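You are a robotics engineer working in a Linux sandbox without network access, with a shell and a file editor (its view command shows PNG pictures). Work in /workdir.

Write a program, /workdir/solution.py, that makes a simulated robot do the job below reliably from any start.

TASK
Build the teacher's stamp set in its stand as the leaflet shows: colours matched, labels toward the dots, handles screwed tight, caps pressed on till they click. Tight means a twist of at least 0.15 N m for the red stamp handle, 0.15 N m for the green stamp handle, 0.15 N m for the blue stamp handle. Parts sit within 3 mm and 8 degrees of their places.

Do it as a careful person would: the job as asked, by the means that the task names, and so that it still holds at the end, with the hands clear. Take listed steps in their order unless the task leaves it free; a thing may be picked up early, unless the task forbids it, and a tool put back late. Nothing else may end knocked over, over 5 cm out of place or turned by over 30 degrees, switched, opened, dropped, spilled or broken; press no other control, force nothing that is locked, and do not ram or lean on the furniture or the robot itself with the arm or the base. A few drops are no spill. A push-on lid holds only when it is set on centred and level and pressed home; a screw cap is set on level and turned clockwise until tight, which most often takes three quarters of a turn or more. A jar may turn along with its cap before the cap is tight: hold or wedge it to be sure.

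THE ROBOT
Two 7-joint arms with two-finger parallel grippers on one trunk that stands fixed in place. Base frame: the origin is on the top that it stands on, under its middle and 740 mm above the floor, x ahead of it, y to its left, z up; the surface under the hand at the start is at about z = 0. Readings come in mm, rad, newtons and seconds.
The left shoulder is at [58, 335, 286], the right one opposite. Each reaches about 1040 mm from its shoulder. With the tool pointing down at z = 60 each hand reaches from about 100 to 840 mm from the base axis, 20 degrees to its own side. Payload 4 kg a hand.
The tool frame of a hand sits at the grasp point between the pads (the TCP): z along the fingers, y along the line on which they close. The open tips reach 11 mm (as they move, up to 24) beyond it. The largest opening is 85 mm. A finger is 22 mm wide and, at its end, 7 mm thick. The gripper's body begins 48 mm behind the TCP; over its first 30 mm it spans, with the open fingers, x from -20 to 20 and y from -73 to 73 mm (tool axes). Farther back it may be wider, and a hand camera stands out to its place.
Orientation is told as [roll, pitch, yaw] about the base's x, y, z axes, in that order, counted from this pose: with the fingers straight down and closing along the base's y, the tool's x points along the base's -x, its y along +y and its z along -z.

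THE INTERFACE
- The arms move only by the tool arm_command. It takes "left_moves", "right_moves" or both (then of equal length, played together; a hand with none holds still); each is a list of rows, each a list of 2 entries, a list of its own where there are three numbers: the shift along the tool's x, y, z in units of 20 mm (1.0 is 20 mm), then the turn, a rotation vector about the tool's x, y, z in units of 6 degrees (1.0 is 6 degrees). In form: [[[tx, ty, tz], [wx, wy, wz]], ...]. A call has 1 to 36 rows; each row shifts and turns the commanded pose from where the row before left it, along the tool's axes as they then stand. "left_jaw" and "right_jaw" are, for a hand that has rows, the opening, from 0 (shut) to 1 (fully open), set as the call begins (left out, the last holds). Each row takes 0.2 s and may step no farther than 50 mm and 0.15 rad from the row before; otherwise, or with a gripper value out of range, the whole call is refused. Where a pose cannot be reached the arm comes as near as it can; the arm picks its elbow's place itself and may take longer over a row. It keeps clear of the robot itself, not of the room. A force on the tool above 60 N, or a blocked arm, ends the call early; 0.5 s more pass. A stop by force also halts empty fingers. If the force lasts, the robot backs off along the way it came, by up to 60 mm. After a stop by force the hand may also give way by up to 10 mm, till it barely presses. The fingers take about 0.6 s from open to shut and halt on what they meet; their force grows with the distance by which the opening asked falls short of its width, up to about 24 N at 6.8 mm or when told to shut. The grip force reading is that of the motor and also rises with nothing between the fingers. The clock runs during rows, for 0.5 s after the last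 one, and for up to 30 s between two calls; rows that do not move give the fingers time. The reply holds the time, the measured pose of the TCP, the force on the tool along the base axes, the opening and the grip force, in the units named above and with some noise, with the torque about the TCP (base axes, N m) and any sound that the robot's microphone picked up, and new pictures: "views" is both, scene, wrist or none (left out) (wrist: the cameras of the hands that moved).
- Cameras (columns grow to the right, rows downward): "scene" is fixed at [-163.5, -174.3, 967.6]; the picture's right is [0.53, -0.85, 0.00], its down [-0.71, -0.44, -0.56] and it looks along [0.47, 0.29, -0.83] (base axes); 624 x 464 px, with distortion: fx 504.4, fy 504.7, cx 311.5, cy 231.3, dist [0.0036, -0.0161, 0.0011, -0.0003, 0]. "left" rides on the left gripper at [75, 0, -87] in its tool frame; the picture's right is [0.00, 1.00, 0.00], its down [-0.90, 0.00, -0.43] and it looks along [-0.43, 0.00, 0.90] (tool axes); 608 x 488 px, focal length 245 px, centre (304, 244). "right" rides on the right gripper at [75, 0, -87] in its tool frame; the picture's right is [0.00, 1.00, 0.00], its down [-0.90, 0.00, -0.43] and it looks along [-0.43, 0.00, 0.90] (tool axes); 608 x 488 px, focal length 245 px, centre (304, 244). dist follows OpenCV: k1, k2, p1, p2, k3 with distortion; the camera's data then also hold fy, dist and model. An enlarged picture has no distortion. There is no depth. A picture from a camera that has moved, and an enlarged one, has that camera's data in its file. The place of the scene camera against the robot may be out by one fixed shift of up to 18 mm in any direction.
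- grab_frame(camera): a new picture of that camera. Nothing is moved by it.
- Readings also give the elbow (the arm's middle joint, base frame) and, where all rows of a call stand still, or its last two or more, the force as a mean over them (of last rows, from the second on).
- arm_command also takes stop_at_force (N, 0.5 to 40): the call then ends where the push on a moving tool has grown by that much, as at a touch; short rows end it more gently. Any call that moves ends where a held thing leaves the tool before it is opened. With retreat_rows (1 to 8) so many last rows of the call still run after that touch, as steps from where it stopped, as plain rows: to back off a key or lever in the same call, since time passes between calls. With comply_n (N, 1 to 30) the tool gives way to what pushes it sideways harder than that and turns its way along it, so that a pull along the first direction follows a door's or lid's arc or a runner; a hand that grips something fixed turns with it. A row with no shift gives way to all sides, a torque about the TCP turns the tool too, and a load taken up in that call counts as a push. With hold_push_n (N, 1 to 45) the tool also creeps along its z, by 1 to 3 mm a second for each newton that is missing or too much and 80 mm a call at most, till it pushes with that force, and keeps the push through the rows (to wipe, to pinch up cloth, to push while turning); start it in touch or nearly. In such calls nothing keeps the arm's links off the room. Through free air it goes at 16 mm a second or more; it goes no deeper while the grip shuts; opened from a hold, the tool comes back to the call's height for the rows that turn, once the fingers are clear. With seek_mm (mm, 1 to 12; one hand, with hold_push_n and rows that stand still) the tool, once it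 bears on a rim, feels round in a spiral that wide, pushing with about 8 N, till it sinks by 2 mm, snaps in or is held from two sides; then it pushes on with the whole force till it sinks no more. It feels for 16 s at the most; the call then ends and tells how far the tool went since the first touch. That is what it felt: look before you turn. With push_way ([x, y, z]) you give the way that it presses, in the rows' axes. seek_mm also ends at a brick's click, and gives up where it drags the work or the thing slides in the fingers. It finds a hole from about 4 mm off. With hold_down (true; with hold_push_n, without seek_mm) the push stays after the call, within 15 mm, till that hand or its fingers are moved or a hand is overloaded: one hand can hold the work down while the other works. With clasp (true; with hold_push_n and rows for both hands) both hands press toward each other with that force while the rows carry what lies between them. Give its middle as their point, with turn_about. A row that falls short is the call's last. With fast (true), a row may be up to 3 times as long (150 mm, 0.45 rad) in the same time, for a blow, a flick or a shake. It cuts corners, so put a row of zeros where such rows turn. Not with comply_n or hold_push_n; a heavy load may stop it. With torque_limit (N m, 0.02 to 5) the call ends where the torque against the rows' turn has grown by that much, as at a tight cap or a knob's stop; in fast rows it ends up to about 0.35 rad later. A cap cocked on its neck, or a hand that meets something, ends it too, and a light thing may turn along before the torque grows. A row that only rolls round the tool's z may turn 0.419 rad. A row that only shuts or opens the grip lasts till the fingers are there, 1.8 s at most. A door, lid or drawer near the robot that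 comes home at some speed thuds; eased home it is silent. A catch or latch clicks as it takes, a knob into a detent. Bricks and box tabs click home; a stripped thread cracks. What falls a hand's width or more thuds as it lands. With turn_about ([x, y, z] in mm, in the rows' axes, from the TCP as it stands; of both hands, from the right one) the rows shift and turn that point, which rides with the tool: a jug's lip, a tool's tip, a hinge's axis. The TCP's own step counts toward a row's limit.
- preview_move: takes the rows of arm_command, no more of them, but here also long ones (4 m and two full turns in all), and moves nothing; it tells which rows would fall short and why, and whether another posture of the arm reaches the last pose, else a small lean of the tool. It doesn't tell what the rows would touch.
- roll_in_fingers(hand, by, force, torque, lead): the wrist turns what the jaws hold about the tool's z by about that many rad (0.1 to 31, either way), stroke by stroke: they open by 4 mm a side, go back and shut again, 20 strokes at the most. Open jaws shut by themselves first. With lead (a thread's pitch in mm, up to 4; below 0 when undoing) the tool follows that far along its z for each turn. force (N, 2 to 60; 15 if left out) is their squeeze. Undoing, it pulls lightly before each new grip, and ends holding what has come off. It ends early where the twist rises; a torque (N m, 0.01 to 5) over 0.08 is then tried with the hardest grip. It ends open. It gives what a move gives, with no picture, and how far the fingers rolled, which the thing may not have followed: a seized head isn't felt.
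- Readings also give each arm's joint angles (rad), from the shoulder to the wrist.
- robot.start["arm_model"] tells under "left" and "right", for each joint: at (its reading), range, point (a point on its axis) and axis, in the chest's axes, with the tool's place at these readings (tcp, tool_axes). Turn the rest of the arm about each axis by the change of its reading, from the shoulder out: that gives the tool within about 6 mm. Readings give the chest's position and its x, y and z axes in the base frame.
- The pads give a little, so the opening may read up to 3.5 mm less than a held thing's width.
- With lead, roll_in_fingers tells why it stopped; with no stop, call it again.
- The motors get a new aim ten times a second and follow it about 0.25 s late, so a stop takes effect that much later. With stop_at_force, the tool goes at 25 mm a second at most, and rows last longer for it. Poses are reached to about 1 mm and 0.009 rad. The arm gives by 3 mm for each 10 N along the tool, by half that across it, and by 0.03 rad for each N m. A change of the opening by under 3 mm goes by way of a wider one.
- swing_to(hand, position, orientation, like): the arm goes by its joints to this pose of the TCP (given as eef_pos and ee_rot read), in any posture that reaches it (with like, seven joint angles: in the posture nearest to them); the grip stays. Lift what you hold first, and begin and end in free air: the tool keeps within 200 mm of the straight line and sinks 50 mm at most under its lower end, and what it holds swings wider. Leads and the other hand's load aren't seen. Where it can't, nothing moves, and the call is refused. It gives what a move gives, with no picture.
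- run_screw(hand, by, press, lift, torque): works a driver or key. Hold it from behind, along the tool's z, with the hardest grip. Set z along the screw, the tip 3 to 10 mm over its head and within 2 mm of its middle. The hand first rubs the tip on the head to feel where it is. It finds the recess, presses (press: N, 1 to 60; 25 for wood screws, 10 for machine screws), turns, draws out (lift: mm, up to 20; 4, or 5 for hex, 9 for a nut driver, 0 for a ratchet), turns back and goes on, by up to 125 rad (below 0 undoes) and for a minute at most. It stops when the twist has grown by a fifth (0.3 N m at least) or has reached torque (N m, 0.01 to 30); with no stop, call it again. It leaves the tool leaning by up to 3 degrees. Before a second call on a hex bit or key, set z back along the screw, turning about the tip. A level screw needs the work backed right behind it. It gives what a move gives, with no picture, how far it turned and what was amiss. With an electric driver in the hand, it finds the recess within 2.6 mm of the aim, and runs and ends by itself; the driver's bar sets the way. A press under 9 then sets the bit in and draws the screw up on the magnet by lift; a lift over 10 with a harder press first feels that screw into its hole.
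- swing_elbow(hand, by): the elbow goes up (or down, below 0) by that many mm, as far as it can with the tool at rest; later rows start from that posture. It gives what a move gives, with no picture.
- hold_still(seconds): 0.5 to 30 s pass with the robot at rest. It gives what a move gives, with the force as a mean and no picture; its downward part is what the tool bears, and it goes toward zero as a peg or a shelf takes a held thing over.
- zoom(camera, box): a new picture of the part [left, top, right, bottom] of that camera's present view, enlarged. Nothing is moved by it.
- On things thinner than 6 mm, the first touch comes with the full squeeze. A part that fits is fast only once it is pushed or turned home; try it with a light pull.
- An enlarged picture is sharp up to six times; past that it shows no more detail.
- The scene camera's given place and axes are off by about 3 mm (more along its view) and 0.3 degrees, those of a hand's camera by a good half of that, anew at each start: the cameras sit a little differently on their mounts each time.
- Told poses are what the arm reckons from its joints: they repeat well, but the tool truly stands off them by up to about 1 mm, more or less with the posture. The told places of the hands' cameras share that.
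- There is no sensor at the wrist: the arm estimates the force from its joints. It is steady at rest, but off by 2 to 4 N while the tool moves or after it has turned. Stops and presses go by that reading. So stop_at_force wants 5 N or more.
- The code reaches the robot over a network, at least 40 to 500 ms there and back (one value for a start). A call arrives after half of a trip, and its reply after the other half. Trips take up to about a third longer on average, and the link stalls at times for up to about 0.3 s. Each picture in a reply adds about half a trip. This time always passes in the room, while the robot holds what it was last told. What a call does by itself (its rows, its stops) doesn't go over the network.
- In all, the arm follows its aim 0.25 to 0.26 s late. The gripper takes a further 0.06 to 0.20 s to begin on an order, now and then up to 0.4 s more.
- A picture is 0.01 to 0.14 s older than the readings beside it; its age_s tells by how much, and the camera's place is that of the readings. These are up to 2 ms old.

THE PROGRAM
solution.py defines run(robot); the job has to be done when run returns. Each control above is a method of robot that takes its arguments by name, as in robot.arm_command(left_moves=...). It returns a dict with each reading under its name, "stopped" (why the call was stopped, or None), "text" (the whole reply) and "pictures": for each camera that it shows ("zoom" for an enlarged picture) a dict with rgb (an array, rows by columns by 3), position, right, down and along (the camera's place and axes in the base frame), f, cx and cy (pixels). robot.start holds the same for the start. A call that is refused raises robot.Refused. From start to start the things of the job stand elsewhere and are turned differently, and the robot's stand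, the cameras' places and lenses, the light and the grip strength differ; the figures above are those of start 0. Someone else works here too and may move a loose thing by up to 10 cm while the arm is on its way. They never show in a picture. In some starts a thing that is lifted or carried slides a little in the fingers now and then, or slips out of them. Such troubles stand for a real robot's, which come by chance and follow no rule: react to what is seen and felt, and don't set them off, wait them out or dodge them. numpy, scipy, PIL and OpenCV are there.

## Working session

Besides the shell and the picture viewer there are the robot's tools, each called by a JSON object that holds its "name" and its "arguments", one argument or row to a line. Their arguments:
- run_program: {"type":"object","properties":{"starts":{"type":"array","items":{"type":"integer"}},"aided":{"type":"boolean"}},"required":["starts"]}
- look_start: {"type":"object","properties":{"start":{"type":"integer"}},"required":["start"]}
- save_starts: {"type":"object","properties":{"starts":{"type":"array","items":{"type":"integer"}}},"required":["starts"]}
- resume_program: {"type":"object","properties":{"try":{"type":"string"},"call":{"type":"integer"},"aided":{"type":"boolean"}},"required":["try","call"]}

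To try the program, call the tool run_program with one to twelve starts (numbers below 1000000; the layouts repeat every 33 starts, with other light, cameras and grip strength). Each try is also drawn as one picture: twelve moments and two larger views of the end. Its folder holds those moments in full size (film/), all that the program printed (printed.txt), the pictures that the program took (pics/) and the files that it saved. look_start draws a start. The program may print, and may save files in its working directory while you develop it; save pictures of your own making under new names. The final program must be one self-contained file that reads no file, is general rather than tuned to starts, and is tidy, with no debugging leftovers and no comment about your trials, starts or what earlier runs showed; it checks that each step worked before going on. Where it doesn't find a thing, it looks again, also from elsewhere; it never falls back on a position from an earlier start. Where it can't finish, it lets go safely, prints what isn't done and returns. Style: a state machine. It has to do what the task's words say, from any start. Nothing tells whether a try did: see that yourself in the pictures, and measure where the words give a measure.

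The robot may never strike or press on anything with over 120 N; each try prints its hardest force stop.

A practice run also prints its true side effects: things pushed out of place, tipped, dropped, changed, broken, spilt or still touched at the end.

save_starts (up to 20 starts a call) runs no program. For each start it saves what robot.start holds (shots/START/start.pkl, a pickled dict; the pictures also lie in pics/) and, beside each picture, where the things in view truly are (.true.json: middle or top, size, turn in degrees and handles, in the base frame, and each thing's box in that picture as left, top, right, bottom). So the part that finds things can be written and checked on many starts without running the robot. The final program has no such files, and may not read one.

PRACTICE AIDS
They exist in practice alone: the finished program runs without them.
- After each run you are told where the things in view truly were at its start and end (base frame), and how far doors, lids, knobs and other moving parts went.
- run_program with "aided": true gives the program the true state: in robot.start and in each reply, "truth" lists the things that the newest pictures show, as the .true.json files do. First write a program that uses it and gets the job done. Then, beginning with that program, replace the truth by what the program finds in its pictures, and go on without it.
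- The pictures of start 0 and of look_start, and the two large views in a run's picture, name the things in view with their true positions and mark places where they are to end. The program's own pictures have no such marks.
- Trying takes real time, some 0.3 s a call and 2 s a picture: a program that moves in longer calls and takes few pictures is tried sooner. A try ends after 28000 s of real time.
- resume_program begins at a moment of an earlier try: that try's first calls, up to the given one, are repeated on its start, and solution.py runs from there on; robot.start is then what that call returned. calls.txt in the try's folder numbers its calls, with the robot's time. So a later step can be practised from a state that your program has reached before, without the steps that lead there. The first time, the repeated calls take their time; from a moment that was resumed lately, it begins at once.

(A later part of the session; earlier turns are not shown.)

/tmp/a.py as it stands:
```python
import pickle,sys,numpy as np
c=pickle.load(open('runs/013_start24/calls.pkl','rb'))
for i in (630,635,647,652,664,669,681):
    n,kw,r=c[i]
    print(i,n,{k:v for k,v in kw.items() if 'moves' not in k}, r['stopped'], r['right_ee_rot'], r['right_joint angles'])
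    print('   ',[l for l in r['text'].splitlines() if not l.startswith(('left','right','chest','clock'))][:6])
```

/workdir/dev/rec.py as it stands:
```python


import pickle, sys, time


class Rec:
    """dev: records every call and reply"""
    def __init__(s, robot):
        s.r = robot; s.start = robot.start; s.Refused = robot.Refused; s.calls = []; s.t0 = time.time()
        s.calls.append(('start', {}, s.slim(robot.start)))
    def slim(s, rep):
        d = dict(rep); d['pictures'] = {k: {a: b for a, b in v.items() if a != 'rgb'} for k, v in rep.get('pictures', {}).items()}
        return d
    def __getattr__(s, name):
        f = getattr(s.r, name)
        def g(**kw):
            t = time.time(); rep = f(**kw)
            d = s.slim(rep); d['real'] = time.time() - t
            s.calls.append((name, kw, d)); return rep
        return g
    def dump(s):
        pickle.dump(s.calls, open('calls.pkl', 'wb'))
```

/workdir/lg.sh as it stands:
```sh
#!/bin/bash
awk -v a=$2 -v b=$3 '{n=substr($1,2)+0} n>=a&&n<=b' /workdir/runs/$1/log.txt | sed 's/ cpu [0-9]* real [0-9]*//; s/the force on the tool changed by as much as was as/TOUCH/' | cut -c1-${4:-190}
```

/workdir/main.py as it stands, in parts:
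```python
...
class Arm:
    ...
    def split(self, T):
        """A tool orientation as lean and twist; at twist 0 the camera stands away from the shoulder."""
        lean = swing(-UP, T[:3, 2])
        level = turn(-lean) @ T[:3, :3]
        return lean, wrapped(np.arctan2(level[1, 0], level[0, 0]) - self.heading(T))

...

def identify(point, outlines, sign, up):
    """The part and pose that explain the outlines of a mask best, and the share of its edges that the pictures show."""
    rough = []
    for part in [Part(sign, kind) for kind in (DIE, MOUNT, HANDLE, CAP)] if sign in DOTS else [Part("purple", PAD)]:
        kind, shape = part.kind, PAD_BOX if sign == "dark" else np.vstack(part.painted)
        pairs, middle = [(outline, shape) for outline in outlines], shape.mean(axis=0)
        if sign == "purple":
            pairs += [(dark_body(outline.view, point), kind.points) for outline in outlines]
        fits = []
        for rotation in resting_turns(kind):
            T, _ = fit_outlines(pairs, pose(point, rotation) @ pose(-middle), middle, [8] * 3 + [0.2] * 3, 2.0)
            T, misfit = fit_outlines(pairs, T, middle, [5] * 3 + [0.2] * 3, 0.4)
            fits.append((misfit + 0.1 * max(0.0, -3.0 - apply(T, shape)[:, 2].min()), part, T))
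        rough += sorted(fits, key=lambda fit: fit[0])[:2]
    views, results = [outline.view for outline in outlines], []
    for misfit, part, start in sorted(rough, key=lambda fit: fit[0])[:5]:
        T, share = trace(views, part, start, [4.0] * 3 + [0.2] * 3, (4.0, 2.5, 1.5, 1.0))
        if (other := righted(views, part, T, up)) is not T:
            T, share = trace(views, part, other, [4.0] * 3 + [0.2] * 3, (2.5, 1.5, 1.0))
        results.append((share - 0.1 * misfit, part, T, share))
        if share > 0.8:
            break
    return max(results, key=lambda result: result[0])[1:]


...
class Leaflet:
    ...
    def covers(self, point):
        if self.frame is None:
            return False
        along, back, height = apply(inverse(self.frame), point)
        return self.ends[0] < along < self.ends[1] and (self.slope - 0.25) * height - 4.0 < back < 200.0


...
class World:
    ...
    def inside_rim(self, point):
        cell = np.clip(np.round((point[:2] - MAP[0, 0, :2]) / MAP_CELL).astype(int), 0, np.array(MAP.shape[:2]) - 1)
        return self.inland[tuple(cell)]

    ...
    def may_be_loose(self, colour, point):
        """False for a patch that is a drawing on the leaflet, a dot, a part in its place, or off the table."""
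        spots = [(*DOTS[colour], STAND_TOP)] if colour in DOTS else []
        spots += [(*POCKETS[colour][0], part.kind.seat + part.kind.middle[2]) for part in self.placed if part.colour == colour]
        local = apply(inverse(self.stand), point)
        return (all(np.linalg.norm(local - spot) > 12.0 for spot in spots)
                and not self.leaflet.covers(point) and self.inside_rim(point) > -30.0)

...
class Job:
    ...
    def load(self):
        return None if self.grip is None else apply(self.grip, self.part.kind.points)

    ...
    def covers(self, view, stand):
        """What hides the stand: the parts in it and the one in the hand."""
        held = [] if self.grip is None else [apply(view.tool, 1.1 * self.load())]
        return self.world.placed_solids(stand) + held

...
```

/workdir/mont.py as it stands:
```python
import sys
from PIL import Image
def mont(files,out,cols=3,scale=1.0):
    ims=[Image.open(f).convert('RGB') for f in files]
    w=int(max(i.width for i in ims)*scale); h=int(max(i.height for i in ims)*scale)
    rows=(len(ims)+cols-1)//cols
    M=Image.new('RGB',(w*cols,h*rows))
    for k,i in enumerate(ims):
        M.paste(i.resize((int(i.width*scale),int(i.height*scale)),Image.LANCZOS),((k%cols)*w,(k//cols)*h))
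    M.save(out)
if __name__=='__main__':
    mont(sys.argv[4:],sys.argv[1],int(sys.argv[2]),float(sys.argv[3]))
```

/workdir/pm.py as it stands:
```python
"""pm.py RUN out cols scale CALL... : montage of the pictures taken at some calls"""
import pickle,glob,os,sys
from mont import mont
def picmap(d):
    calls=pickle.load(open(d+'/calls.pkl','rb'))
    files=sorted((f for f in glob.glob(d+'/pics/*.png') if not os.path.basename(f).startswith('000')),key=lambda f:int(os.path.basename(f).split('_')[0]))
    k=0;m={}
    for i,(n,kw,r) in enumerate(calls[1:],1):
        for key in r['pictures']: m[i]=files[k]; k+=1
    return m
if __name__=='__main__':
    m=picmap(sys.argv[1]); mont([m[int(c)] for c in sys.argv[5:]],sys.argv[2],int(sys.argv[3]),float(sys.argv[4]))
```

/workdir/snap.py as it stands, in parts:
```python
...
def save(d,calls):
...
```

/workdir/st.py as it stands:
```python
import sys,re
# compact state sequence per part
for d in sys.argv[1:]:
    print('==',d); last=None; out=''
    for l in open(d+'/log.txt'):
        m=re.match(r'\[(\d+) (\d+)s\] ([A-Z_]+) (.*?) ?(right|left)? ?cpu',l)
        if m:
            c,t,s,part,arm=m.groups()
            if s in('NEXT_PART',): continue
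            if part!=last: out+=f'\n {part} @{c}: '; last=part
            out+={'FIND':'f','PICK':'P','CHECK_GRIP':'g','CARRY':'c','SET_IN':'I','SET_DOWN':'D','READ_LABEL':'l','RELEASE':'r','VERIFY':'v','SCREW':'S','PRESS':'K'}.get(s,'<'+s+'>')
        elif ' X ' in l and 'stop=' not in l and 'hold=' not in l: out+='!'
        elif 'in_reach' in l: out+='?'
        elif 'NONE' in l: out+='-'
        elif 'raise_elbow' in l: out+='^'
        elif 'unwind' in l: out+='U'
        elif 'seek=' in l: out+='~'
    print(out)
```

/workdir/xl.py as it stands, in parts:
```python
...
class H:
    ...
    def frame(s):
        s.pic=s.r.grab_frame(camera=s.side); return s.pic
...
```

{"name": "run_program", "arguments": {
  "starts": [7,8,10,11],
  "aided": true
}}

```text
start 7: the program ran to its end; ended at 1361 s after 791 calls; force stops 0; side effects: none; picture: runs/014_start7/film.png
truly, at the start (base frame, mm): stamp stand middle [310.0, 215.0, 15.0], turned 144.0 degrees; red stamp die middle [205.0, -64.0, 21.0], turned 66.0 degrees; red stamp mount middle [561.0, -13.0, 10.0], turned 3.0 degrees; green stamp die middle [441.0, -54.0, 25.0], turned -58.0 degrees; green stamp mount middle [283.0, 28.0, 14.0], turned 31.0 degrees; blue stamp die middle [173.0, 40.0, 21.0], turned -96.0 degrees; blue stamp mount middle [385.0, 43.0, 14.0], turned -11.0 degrees; small ink pad middle [316.0, 410.0, 19.0], turned -124.0 degrees; red stamp handle middle [223.0, 477.0, 26.0], turned -152.0 degrees; red picture cap middle [248.0, 419.0, 11.0], turned 32.0 degrees; green stamp handle middle [342.0, 678.0, 26.0], turned 177.0 degrees; green picture cap middle [519.0, 522.0, 6.0], turned 56.0 degrees; blue stamp handle middle [396.0, 666.0, 26.0], turned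 102.0 degrees; blue picture cap middle [259.0, 560.0, 14.0], turned -89.0 degrees; handle board middle [350.0, 500.0, 10.0], turned -90.0 degrees; stamp set leaflet middle [590.0, 260.0, 133.0], turned -90.0 degrees
truly, at the end (base frame, mm): stamp stand middle [310.0, 215.0, 15.0], turned 144.0 degrees; red stamp die middle [210.0, -228.0, 21.0], turned 180.0 degrees; red stamp mount middle [640.0, 540.0, 10.0], turned -60.0 degrees; green stamp die middle [441.0, -54.0, 25.0], turned -58.0 degrees; green stamp mount middle [283.0, 28.0, 14.0], turned 31.0 degrees; blue stamp die middle [173.0, 40.0, 21.0], turned -96.0 degrees; blue stamp mount middle [424.0, 324.0, 10.0], turned 0.0 degrees; small ink pad middle [509.0, 588.0, 24.0], turned -90.0 degrees; red stamp handle middle [223.0, 477.0, 26.0], turned -152.0 degrees; red picture cap middle [248.0, 419.0, 11.0], turned 32.0 degrees; green stamp handle middle [342.0, 678.0, 26.0], turned 177.0 degrees; green picture cap middle [424.0, 131.0, 6.0], turned -104.0 degrees; blue stamp handle middle [396.0, 666.0, 26.0], turned 102.0 degrees; blue picture cap middle [259.0, 560.0, 14.0], turned -89.0 degrees; blue printed t-shirt middle [415.0, -237.0, 37.0], its own corners (two of the hem, then the upper outer ends) [[335.0, -245.0, 6.0], [408.0, -228.0, 5.0], [461.0, -337.0, 5.0], [359.0, -167.0, 5.0]], the middle of its top edge [507.0, -261.0, 6.0], 20% lying open; shirt tub middle [420.0, -250.0, 45.0], turned -90.0 degrees
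truly, parts that move: copier power switch turns from 0 (shut) to 50 (open) degrees: 50 at the start, 50 to 50 on the way, 50 at the end
The stamp set is built.

start 8: the program ran to its end; ended at 1315 s after 741 calls; force stops 0; side effects: none; picture: runs/014_start8/film.png
truly, at the start (base frame, mm): stamp stand middle [412.0, 21.0, 15.0], turned 0.0 degrees; red stamp die middle [626.0, -138.0, 21.0], turned 78.0 degrees; red stamp mount middle [709.0, 120.0, 14.0], turned 33.0 degrees; green stamp die middle [697.0, -183.0, 21.0], turned -71.0 degrees; green stamp mount middle [545.0, -77.0, 10.0], turned 138.0 degrees; blue stamp die middle [768.0, -136.0, 21.0], turned 38.0 degrees; blue stamp mount middle [706.0, 49.0, 14.0], turned 99.0 degrees; small ink pad middle [200.0, 44.0, 19.0], turned -140.0 degrees; red picture cap middle [250.0, -127.0, 6.0], turned 175.0 degrees; green stamp handle middle [318.0, -122.0, 26.0], turned 51.0 degrees; green picture cap middle [572.0, 93.0, 6.0], turned -167.0 degrees; blue stamp handle middle [297.0, -29.0, 34.0], turned 163.0 degrees; blue picture cap middle [61.0, 55.0, 6.0], turned -19.0 degrees; stamp set leaflet middle [395.0, 280.0, 133.0], turned -7.0 degrees; handle board middle [200.0, 50.0, 10.0], turned 0.0 degrees; die tray middle [715.0, 55.0, 6.0], turned 90.0 degrees
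truly, at the end (base frame, mm): stamp stand middle [412.0, 21.0, 15.0], turned 0.0 degrees; red stamp die middle [519.0, -204.0, 21.0], turned 60.0 degrees; red stamp mount middle [257.0, -227.0, 10.0], turned -150.0 degrees; green stamp die middle [697.0, -183.0, 21.0], turned -71.0 degrees; green stamp mount middle [545.0, -77.0, 10.0], turned 138.0 degrees; blue stamp die middle [768.0, -136.0, 21.0], turned 38.0 degrees; blue stamp mount middle [399.0, -179.0, 10.0], turned -120.0 degrees; small ink pad middle [413.0, -276.0, 24.0], turned -176.0 degrees; red picture cap middle [250.0, -127.0, 6.0], turned 175.0 degrees; green stamp handle middle [318.0, -122.0, 26.0], turned 51.0 degrees; green picture cap middle [569.0, 59.0, 6.0], turned -163.0 degrees; blue stamp handle middle [297.0, -29.0, 34.0], turned 163.0 degrees; blue picture cap middle [61.0, 55.0, 6.0], turned -19.0 degrees; stamp set leaflet middle [395.0, 280.0, 133.0], turned -7.0 degrees
truly, parts that move: copier power switch turns from 0 (shut) to 50 (open) degrees: 50 at the start, 50 to 50 on the way, 50 at the end
The stamp set is built.

start 10: the program ran to its end; ended at 1260 s after 862 calls; force stops 0; side effects: none; picture: runs/014_start10/film.png
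truly, at the start (base frame, mm): stamp stand middle [433.0, 53.0, 15.0], turned 18.0 degrees; red stamp die middle [750.0, -98.0, 21.0], turned -47.0 degrees; red stamp mount middle [582.0, 95.0, 10.0], turned 165.0 degrees; green stamp die middle [667.0, 28.0, 25.0], turned 38.0 degrees; green stamp mount middle [724.0, 255.0, 10.0], turned -72.0 degrees; blue stamp die middle [394.0, -157.0, 21.0], turned 126.0 degrees; blue stamp mount middle [588.0, -33.0, 10.0], turned 81.0 degrees; small ink pad middle [310.0, -127.0, 11.0], turned 156.0 degrees; red stamp handle middle [180.0, -15.0, 34.0], turned 22.0 degrees; red picture cap middle [239.0, -115.0, 6.0], turned -2.0 degrees; green stamp handle middle [278.0, -57.0, 26.0], turned -161.0 degrees; green picture cap middle [162.0, 259.0, 6.0], turned 157.0 degrees; blue stamp handle middle [195.0, -96.0, 26.0], turned 172.0 degrees; blue picture cap middle [63.0, 151.0, 6.0], turned -104.0 degrees; stamp set leaflet middle [440.0, 290.0, 133.0], turned 0.0 degrees; handle board middle [200.0, 50.0, 10.0], turned 0.0 degrees
truly, at the end (base frame, mm): stamp stand middle [433.0, 53.0, 15.0], turned 18.0 degrees; red stamp die middle [185.0, -205.0, 21.0], turned 180.0 degrees; red stamp mount middle [570.0, -277.0, 10.0], turned 180.0 degrees; green stamp die middle [667.0, 28.0, 25.0], turned 38.0 degrees; green stamp mount middle [724.0, 255.0, 10.0], turned -72.0 degrees; blue stamp die middle [394.0, -157.0, 21.0], turned 126.0 degrees; blue stamp mount middle [496.0, -179.0, 10.0], turned 30.0 degrees; small ink pad middle [588.0, -147.0, 24.0], turned -138.0 degrees; red stamp handle middle [180.0, -15.0, 34.0], turned 22.0 degrees; red picture cap middle [239.0, -115.0, 6.0], turned -2.0 degrees; green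 stamp handle middle [278.0, -57.0, 26.0], turned -161.0 degrees; green picture cap middle [496.0, -87.0, 6.0], turned 85.0 degrees; blue stamp handle middle [195.0, -96.0, 26.0], turned 172.0 degrees; blue picture cap middle [63.0, 151.0, 6.0], turned -104.0 degrees; stamp set leaflet middle [440.0, 290.0, 133.0], turned 0.0 degrees
truly, parts that move: copier power switch turns from 0 (shut) to 50 (open) degrees: 50 at the start, 50 to 50 on the way, 50 at the end
The stamp set is built.

start 11: the program ran to its end; ended at 1283 s after 667 calls; force stops 0; side effects: none; picture: runs/014_start11/film.png
truly, at the start (base frame, mm): stamp stand middle [415.0, 30.0, 15.0], turned 0.0 degrees; red stamp die middle [582.0, 84.0, 21.0], turned -167.0 degrees; red stamp mount middle [778.0, 236.0, 10.0], turned -91.0 degrees; green stamp die middle [678.0, 30.0, 25.0], turned -162.0 degrees; green stamp mount middle [736.0, -211.0, 10.0], turned 90.0 degrees; blue stamp die middle [557.0, 11.0, 21.0], turned -170.0 degrees; blue stamp mount middle [709.0, 104.0, 14.0], turned -8.0 degrees; small ink pad middle [282.0, -37.0, 19.0], turned 112.0 degrees; red stamp handle middle [396.0, -119.0, 26.0], turned -93.0 degrees; red picture cap middle [323.0, -172.0, 6.0], turned -7.0 degrees; green stamp handle middle [269.0, 164.0, 26.0], turned -96.0 degrees; green picture cap middle [210.0, -64.0, 6.0], turned -149.0 degrees; blue stamp handle middle [156.0, 319.0, 26.0], turned 75.0 degrees; blue picture cap middle [153.0, 97.0, 14.0], turned 107.0 degrees; stamp set leaflet middle [440.0, 290.0, 133.0], turned 0.0 degrees; handle board middle [200.0, 50.0, 10.0], turned 0.0 degrees
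truly, at the end (base frame, mm): stamp stand middle [415.0, 30.0, 15.0], turned 0.0 degrees; red stamp die middle [334.0, -378.0, 15.0], turned 55.0 degrees; red stamp mount middle [778.0, 236.0, 10.0], turned -91.0 degrees; green stamp die middle [678.0, 30.0, 25.0], turned -162.0 degrees; green stamp mount middle [736.0, -211.0, 10.0], turned 90.0 degrees; blue stamp die middle [557.0, 11.0, 21.0], turned -170.0 degrees; blue stamp mount middle [521.0, -133.0, 10.0], turned 90.0 degrees; small ink pad middle [243.0, -205.0, 24.0], turned -92.0 degrees; red stamp handle middle [396.0, -119.0, 26.0], turned -93.0 degrees; red picture cap middle [323.0, -172.0, 6.0], turned -7.0 degrees; green stamp handle middle [269.0, 164.0, 26.0], turned -96.0 degrees; green picture cap middle [641.0, -135.0, 6.0], turned 161.0 degrees; blue stamp handle middle [156.0, 319.0, 26.0], turned 75.0 degrees; blue picture cap middle [153.0, 97.0, 14.0], turned 107.0 degrees; stamp set leaflet middle [440.0, 290.0, 133.0], turned 0.0 degrees
truly, parts that move: copier power switch turns from 0 (shut) to 50 (open) degrees: 50 at the start, 50 to 50 on the way, 50 at the end
The stamp set is built.
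```

```bash
cd /workdir; python3 st.py runs/014_start*; for s in 7 8; do echo == $s; awk '/\] FIND/{p=$4" "$5} /identify/{ if (index($0,p)) print} /grasp /{print}' runs/014_start$s/log.txt | sed 's/ \+/ /g; s/identify //; s/ERR \[[^]]*\]//; s/([^)]* t/(t/; s/slack.*//; s/^\[\([0-9]*\) [0-9]*s\]/\1/' | awk '/grasp/{printf " > %s %s", $3,$8; next}{printf "\n%s",$0}'; echo; done
```

```text
== runs/014_start10

  @0: <SURVEY>^<CALIBRATE>^
 blue mount @84: fl^gD^fP^gD^^fPgDfP^^^^gDf^lPgc
 green cap @235: fPgD^^fPgD^^^fPgc
 ink pad @321: fPgDffffffffff
 red die @420: fP^^gDfUP^^gD^fP^gD^!???-???-???-???-???-???-???-???-^^^^^^f^^^^^P^gD^^^^^f^f^^P^^^^gD^^^^f^^^^P^^gc^
 red mount @678: f^lgD^fPgDfPgD^^^^f^^PgDfP^^gD^^^f^l^Pgc<REPORT>
== runs/014_start11

  @0: <SURVEY>^^<CALIBRATE>^
 blue mount @86: flgDfP^^^gDf^PgD^fPgD^^f^^lPgc
 green cap @242: fPgD^^^fPgc
 ink pad @297: f^PgD^fPgDfPgDf^^fffffff
 red die @447: f^P^^gDfPU^gD^fP^gD!ffffffff
 red mount @593: flflflflflflflflflflf<REPORT>
== runs/014_start7

  @0: <SURVEY><CALIBRATE>
 blue mount @74: fl^^gDfPgD^f^PgD^f^^^^^P^^^^^^gD^^^^^^^flPgc
 green cap @250: f^P^^gDfP^gDfPfPgc
 ink pad @349: fPgDf^fff^f^f^f^fff
 red die @455: f^P???-^^gD^^^^^^^f^^^???-^P^^^gDf^^PgD^fPgDfPgc
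 red mount @633: fffffff<SURVEY>f^fl^^gD^fPgD^f<REPORT>
== runs/014_start8

  @0: <SURVEY>^^^<CALIBRATE>^
 blue mount @88: fl^gD^fPgD^^fPgD^fP^gD^flPgc
 green cap @232: fP^gDfPgDfPgc
 ink pad @312: fP^gD^^fffffff^^^^^^^^f^ff
 red die @425: fP^^gD^^fP^gD^^^fPgD^fP^gD^fPgc
 red mount @570: fl^gD^fP^^gD^f^P^gD^^^^^fP^^gD^flPgc<REPORT>
== 7

81 blue mount (t7.7) q 0.82  true y-11.0 t0 marks 0.00 -0.89 > 10.3 -135
113 blue mount (t89.3) q 0.83  true y-150.0 t90 marks 0.00 0.00 > 6.8 45
142 blue mount (t175.8) q 0.90  true y120.0 t180 marks 1.00 0.00 > 9.6 -135
178 blue mount (t89.5) q 0.83  true y-120.0 t90 marks 0.00 0.00 > 6.1 45
229 blue mount (t5.3) q 0.84  true y-30.0 t0 marks 0.00 -0.74 > 0.3 0
259 green cap (t1.0) q 0.88  true y56.0 t0 marks 1.00 0.00 > 10.6 -135
288 green cap (t89.6) q 0.96  true y-103.0 t90 marks 0.00 0.00
288 green cap (t168.6) q 0.60  true y-103.0 t90 marks 0.00 -0.35 > 7.1 -45
315 green cap (t1.2) q 0.87  true y-66.0 t180 marks 0.37 0.00 > 0.7 0
331 green cap (t1.5) q 0.74  true y-66.0 t180 marks 0.42 0.00 > 0.9 0
356 ink pad (t3.6) q 0.92  true y-124.0 t0 marks 1.00 0.00 > 9.2 135
383 ink pad DARK (t84.8) q 0.64  true y-90.0 t90 marks 0.00 0.00
391 ink pad DARK (t84.9) q 0.29  true y-90.0 t90 marks 0.00 0.00
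391 ink pad DARK (t168.0) q 0.11  true y-90.0 t90 marks 0.00 -0.72
399 ink pad DARK (t114.3) q 0.27  true y-90.0 t90 marks 0.00 -0.10
399 ink pad DARK (t142.2) q 0.06  true y-90.0 t90 marks 0.00 -0.46
399 ink pad DARK (t55.5) q 0.29  true y-90.0 t90 marks 0.00 0.00
409 ink pad DARK (t84.4) q 0.70  true y-90.0 t90 marks 0.00 0.00
409 ink pad DARK (t68.7) q 0.39  true y-90.0 t90 marks 0.00 0.00
429 ink pad DARK (t89.0) q 0.73  true y-90.0 t90 marks 0.00 0.00
429 ink pad DARK (t78.3) q 0.23  true y-90.0 t90 marks 0.00 0.00
438 ink pad (t84.1) q 0.47  true y-90.0 t90 marks 0.20 0.00
438 ink pad DARK (t104.5) q 0.50  true y-90.0 t90 marks 0.00 0.00
438 ink pad DARK (t96.1) q 0.25  true y-90.0 t90 marks 0.00 0.00
446 ink pad DARK (t89.8) q 0.62  true y-90.0 t90 marks 0.00 0.00
446 ink pad DARK (t72.3) q 0.31  true y-90.0 t90 marks 0.00 0.00
454 ink pad DARK (t87.5) q 0.20  true y-90.0 t90 marks 0.00 0.00
464 red die (t1.5) q 0.96  true y66.0 t0 marks 1.00 0.00 > 12.0 135
522 red die (t90.3) q 0.82  true y-60.0 t90 marks 0.86 -0.51 > 6.3 45
557 red die (t171.2) q 0.84  true y90.0 t180 marks 0.00 -0.61 > 9.7 135
589 red die (t90.3) q 0.91  true y120.0 t90 marks 0.84 -0.57 > 6.3 45
614 red die (t4.1) q 0.96  true y120.0 t0 marks 0.92 0.00 > 0.0 0
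739 red mount (t1.4) q 0.98  true y3.0 t0 marks 0.00 -0.90 > 25.2 -135
769 red mount (t89.8) q 0.74  true y-30.0 t90 marks 0.00 0.00 > 6.0 45
== 8

97 blue mount (t5.6) q 0.84  true y99.0 t0 marks 0.00 -0.85 > 10.1 -135
128 blue mount (t89.6) q 0.81  true y-90.0 t90 marks 0.00 0.00 > 6.3 45
156 blue mount (t175.2) q 0.90 marks 1.00 0.00 > 9.6 -135
183 blue mount (t89.8) q 0.93  true y-119.0 t90 marks 0.00 0.00 > 6.0 -45
211 blue mount (t4.6) q 0.89  true y-119.0 t0 marks 0.00 -1.00 > 0.1 0
239 green cap (t0.4) q 0.97  true y-167.0 t0 marks 1.00 0.00 > 10.6 -135
266 green cap (t89.2) q 0.93  true y91.0 t90 marks 0.00 0.00 > 6.6 45
294 green cap (t0.8) q 0.83  true y-123.0 t180 marks 0.58 0.00 > 0.0 0
319 ink pad (t4.0) q 0.89  true y-140.0 t0 marks 1.00 0.00 > 9.2 135
350 ink pad DARK (t90.3) q 0.75  true y-176.0 t90 marks 0.00 0.00
350 ink pad DARK (t94.5) q 0.15  true y-176.0 t90 marks 0.08 0.00
350 ink pad DARK (t90.2) q 0.16  true y-176.0 t90 marks 0.00 0.00
358 ink pad DARK (t107.6) q 0.27  true y-176.0 t90 marks 0.00 -0.11
358 ink pad DARK (t153.0) q 0.08  true y-176.0 t90 marks 0.00 -0.85
366 ink pad DARK (t98.0) q 0.13  true y-176.0 t90 marks 0.00 0.00
366 ink pad DARK (t91.2) q 0.33  true y-176.0 t90 marks 0.00 0.00
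374 ink pad DARK (t161.2) q 0.44  true y-176.0 t90 marks 0.00 0.00
382 ink pad DARK (t92.6) q 0.13  true y-176.0 t90 marks 0.00 0.00
382 ink pad DARK (t90.1) q 0.14  true y-176.0 t90 marks 0.00 0.00
382 ink pad DARK (t93.6) q 0.01  true y-176.0 t90 marks 0.00 0.00
390 ink pad DARK (t98.9) q 0.24  true y-176.0 t90 marks 0.00 -0.50
390 ink pad DARK (t67.9) q 0.13  true y-176.0 t90 marks 0.00 0.00
416 ink pad DARK (t169.0) q 0.04  true y-176.0 t90 marks 0.00 -0.30
416 ink pad DARK (t50.0) q 0.13  true y-176.0 t90 marks -0.08 0.00
416 ink pad DARK (t80.6) q 0.11  true y-176.0 t90 marks 0.00 0.00
424 ink pad DARK (t98.5) q 0.14  true y-176.0 t90 marks 0.00 0.00
424 ink pad DARK (t161.0) q 0.07  true y-176.0 t90 marks 0.00 -0.86
434 red die (t5.1) q 0.87  true y78.0 t0 marks 0.85 0.00 > 9.2 -135
466 red die (t90.5) q 0.81  true y59.0 t90 marks 0.82 -0.70 > 6.9 -45
496 red die (t178.7) q 0.97  true y30.0 t180 marks 0.00 -1.00 > 9.2 135
523 red die (t90.1) q 0.76  true y59.0 t90 marks 0.85 -0.71 > 6.4 45
552 red die (t3.8) q 0.80  true y60.0 t0 marks 1.00 0.00 > 0.1 0
579 red mount (t2.3) q 0.89  true y35.0 t0 marks 0.00 -1.00 > 10.1 -135
608 red mount (t90.0) q 0.91  true y0.0 t90 marks 0.00 0.00 > 6.3 45
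643 red mount (t173.2) q 0.85  true y-30.0 t180 marks 1.00 0.00 > 9.6 -135
680 red mount (t89.7) q 0.92  true y-61.0 t90 marks 0.00 0.00 > 6.3 -45
713 red mount (t6.5) q 0.82  true y-150.0 t0 marks 0.00 -0.86 > 0.4 0
```

```bash
cd /workdir && python3 - <<'E'
from pm import *
import cv2,numpy as np
def near(d,c):
    m=picmap('runs/'+d); k=max(x for x in m if x<=c); return m[k]
L=[('014_start7',315),('014_start8',294),('014_start7',383),('014_start7',409),('014_start8',350),('014_start8',358),('014_start11',395),('014_start7',142)]
ims=[cv2.imread(near(*x)) for x in L]
ims=[cv2.resize(i[94:394,154:454],(300,300)) for i in ims]
cv2.imwrite('v/m.png',np.vstack([np.hstack(ims[:4]),np.hstack(ims[4:])]))
E
./lg.sh 014_start11 520 625 200 | grep -v "raise_elbow\|settled" | head -50
```

```text
[520 990s]    retrace (256.0,-301.5,42.4 y93.0 t179.1) moved [ 1.4 -0.6 -0.1] 1.2d q 1.00 ERR [ 2.3 -0.7  0.9] true y30.0 t180
[522 994s]    move l stop=7.0 at [ 249.9 -289.3   50.7] off [ 0.4  0.7 -0.7] w 58.0 F [1.8, -0.8, -0.9]  
[523 996s]    move l open=0.0 at [ 249.8 -289.2   51.1] w 44.0 F [1.9, -0.6, -1.4]  
[525 998s] CHECK_GRIP red die left
[526 998s]    trace_held (240.9,-274.7,114.5 y-43.9 t179.9) moved [-1.4 -0.3  1.3] 0.3d q 1.00 ERR [ 1.9 -1.7 -1. ] true y30.0 t179
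[526 998s] SET_DOWN red die left
[526 998s]    spots 60 (390.0,-252.0,15.0 y-90.0 t90.0) (414.0,-324.0,15.0 y-90.0 t90.0)
[528 1010s]    move l X  at [ 378.9 -251.   114. ] off [ 0.3  0.8 -1. ] w 0.0 F [0.0, 2.2, -1.6] foot [ 390.3 -251.3  100.7] the held thing left the tool; the commanded pose i 
[530 1012s] FIND red die left
[530 1012s]    best_hint [ 379. -251.   12.] [] die v0
[540 1031s]    identify red cap (322.7,-173.0,0.6 y2.7 t1.0) q 0.97 ERR [-0.2 -1.   0.6] true y-7.0 t0 marks 1.00 0.00
[541 1031s] FIND red die right
[541 1031s]    best_hint [778. 235.  20.] [1563. 1949.  679.  839.] None v0
[550 1049s]    identify red mount (780.4,237.5,3.0 y89.5 t8.1) q 0.84 ERR [1.1 1.1 2.4] true y-91.0 t0 marks 0.00 -0.98
[551 1049s] FIND red die left
[551 1049s]    best_hint [ 336. -376.   12.] [1195.] None v0
[560 1065s]    identify red handle (341.1,-359.9,6.4 y-79.0 t29.3) q 0.36 ERR [ -58.9 -252.9    3.1] true y-93.0 t0 
[561 1065s] FIND red die right
[561 1065s]    best_hint [ 382. -141.    6.] [907.] None v0
[568 1076s]    identify red cap (323.0,-172.8,0.6 y-1.4 t0.9) q 0.97 ERR [ 0.  -0.9  0.6] true y-7.0 t0 marks 1.00 0.00
[568 1076s]    identify red handle (396.5,-120.3,1.3 y-6.5 t0.2) q 0.97 ERR [ 0.5 -1.2  1.3] true y-93.0 t0 
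[569 1076s] FIND red die right
[569 1076s]    best_hint [ 336. -376.   12.] [1195.  952.] None v1
[576 1088s]    identify red handle (347.6,-364.2,5.8 y-128.0 t27.0) q 0.35 ERR [ -56.6 -253.7    3. ] true y-93.0 t0 
[577 1088s] FIND red die right
[577 1088s]    best_hint [400. -91.  12.] [1230.] None v0
[584 1099s]    identify red handle (396.8,-119.9,0.8 y117.8 t0.3) q 0.98 ERR [ 0.7 -1.   0.8] true y-93.0 t0 
[584 1099s]    identify red cap (323.1,-172.9,0.4 y-1.3 t1.0) q 0.98 ERR [ 0.2 -0.9  0.4] true y-7.0 t0 marks 1.00 0.00
[585 1099s] FIND red die right
[585 1099s]    best_hint [400. -91.  12.] [1230.] None v1
[592 1109s]    identify red handle (397.4,-120.1,1.1 y10.4 t0.6) q 0.92 ERR [ 1.1 -1.2  1.1] true y-93.0 t0 
[592 1109s]    identify red cap (323.2,-172.9,0.0 y-5.8 t1.2) q 0.98 ERR [ 0.3 -0.9  0. ] true y-7.0 t0 marks 1.00 0.00
[593 1109s] FIND red die right
[593 1109s] FIND red mount right
[593 1109s]    best_hint [779. 237.  12.] [1563. 1949.  679.  839. 2112.] mount v1
[602 1126s]    identify red mount (780.4,238.2,2.9 y89.7 t9.2) q 0.76 ERR [1.2 1.3 2.3] true y-91.0 t0 marks 0.00 -0.93
[602 1126s] READ_LABEL red mount left
[602 1126s] FIND red mount left
[602 1126s]    best_hint [779. 237.  12.] [1563. 1949.  679.  839. 2112.] mount v0
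[609 1141s]    identify red mount (780.2,238.8,3.5 y90.0 t10.5) q 0.76 ERR [1.  1.6 2.9] true y-91.0 t0 marks 0.00 -0.87
[609 1141s] READ_LABEL red mount left
[609 1141s] FIND red mount left
[609 1141s]    best_hint [779. 238.  13.] [1563. 1949.  679.  839. 2112.] mount v0
[616 1160s]    identify red mount (780.7,238.3,2.8 y89.6 t9.6) q 0.79 ERR [1.3 1.5 2.1] true y-91.0 t0 marks 0.00 -0.94
[616 1160s] READ_LABEL red mount left
[616 1160s] FIND red mount left
[616 1160s]    best_hint [779. 237.  12.] [1563. 1949.  679.  839. 2112.] mount v0
[623 1178s]    identify red mount (780.4,238.4,3.0 y89.9 t9.9) q 0.78 ERR [1.1 1.4 2.4] true y-91.0 t0 marks 0.00 -0.94
[623 1178s] READ_LABEL red mount left
[623 1178s] FIND red mount left
```

View /workdir/v/m.png

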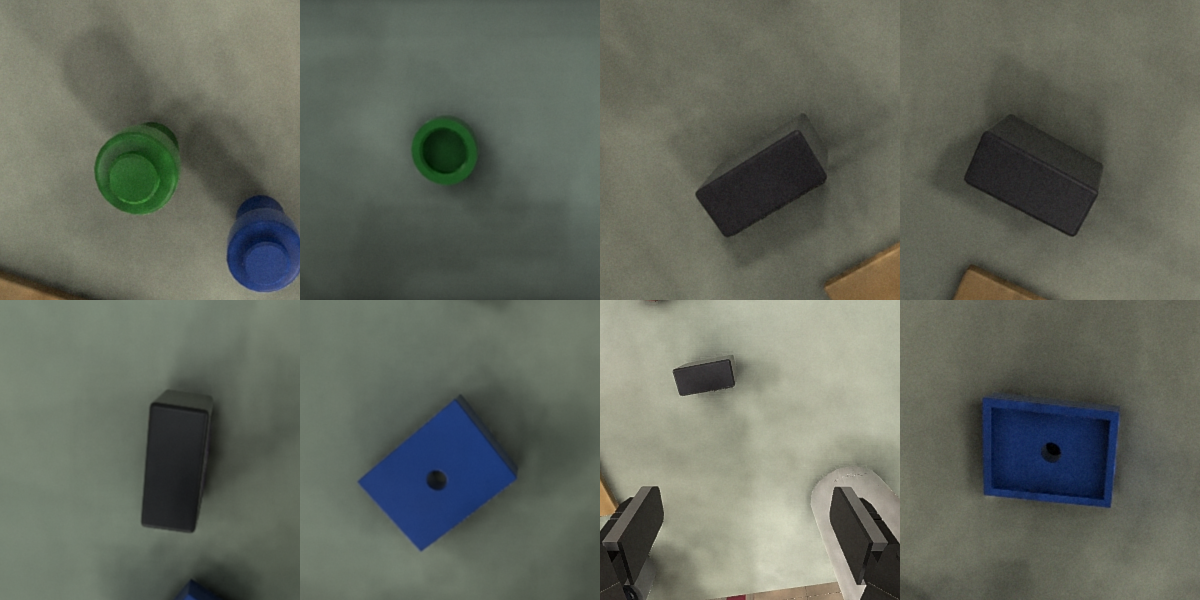

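```bash
cd /workdir
python3 - <<'E'
from pm import *
import cv2,numpy as np
def near(d,c):
    m=picmap('runs/'+d); k=max(x for x in m if x<=c); return m[k]
L=[('014_start11',559),('014_start11',575),('014_start11',577)]
ims=[cv2.resize(cv2.imread(near(*x)),None,fx=.65,fy=.65) for x in L]
cv2.imwrite('v/m.png',np.hstack(ims))
E
cat > /tmp/h.py <<'E'
import sys; sys.path.insert(0,'/workdir')
from snap import *
import main as m
for d,c,pt in (('runs/013_start2',86,(737,106)),('runs/014_start7',74,(561,-13))):
    save(d,[c]); j=load(f"v/snap_{d.split('/')[-1]}_{c}.pkl")
    for h in j.world.hints:
        if h.colour=='red' and np.linalg.norm(h.point[:2]-pt)<70: print(np.round(h.point),np.round(h.areas),j.world.may_be_loose('red',h.point),j.world.leaflet.covers(h.point),j.world.inside_rim(h.point))
    print(j.world.leaflet.ends, np.round(j.world.leaflet.frame[:3],2))
E
timeout 500 python3 /tmp/h.py
```

```text
v/snap_013_start2_86.pkl find blue die
[732. 100.  23.] [1910. 1989. 1300.] True False 320.0
(np.float64(-208.05692253140387), np.float64(218.01645406062033)) [[  1.     0.     0.   426.47]
 [ -0.     1.     0.   202.45]
 [  0.    -0.     1.     0.  ]]
v/snap_014_start7_74.pkl find blue mount
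[540. -27.   4.] [83.] True False 184.0
(np.float64(-232.77812872900518), np.float64(181.86508854379431)) [[ -0.     1.     0.   490.05]
 [ -1.    -0.     0.   226.67]
 [  0.    -0.     1.     0.  ]]
```

View /workdir/v/m.png

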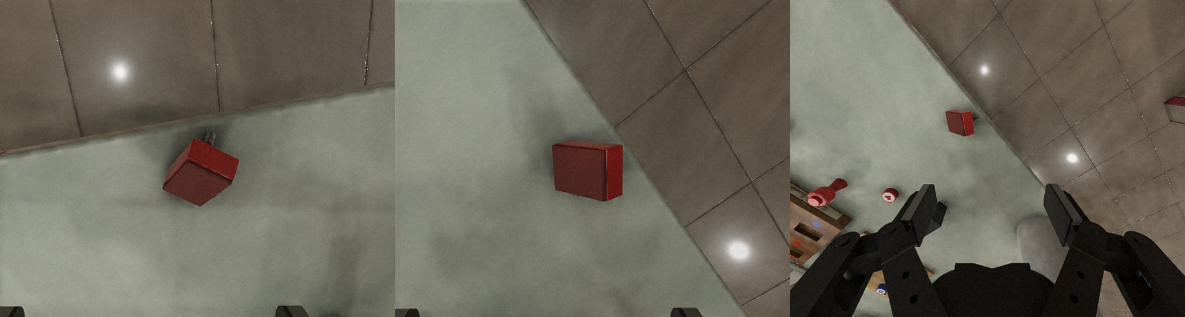

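```bash
cd /workdir && wc -l src/*.py && cat build.sh
```

```text
   99 src/10_base.py
   30 src/15_hand.py
  218 src/20_arm.py
  114 src/30_view.py
   42 src/40_stereo.py
  100 src/45_edges.py
   84 src/50_stand.py
  313 src/55_parts.py
  228 src/60_world.py
  276 src/70_plan.py
  519 src/80_job.py
 2023 total
#!/bin/bash
cd /workdir
cat src/*.py > main.py
if [ "$1" = dev ]; then shift; cat main.py dev/rec.py $(for a in "$@"; do echo dev/$a.py; done) > solution.py; else cp main.py solution.py; fi
python3 -c "import ast;ast.parse(open('solution.py').read())"
```

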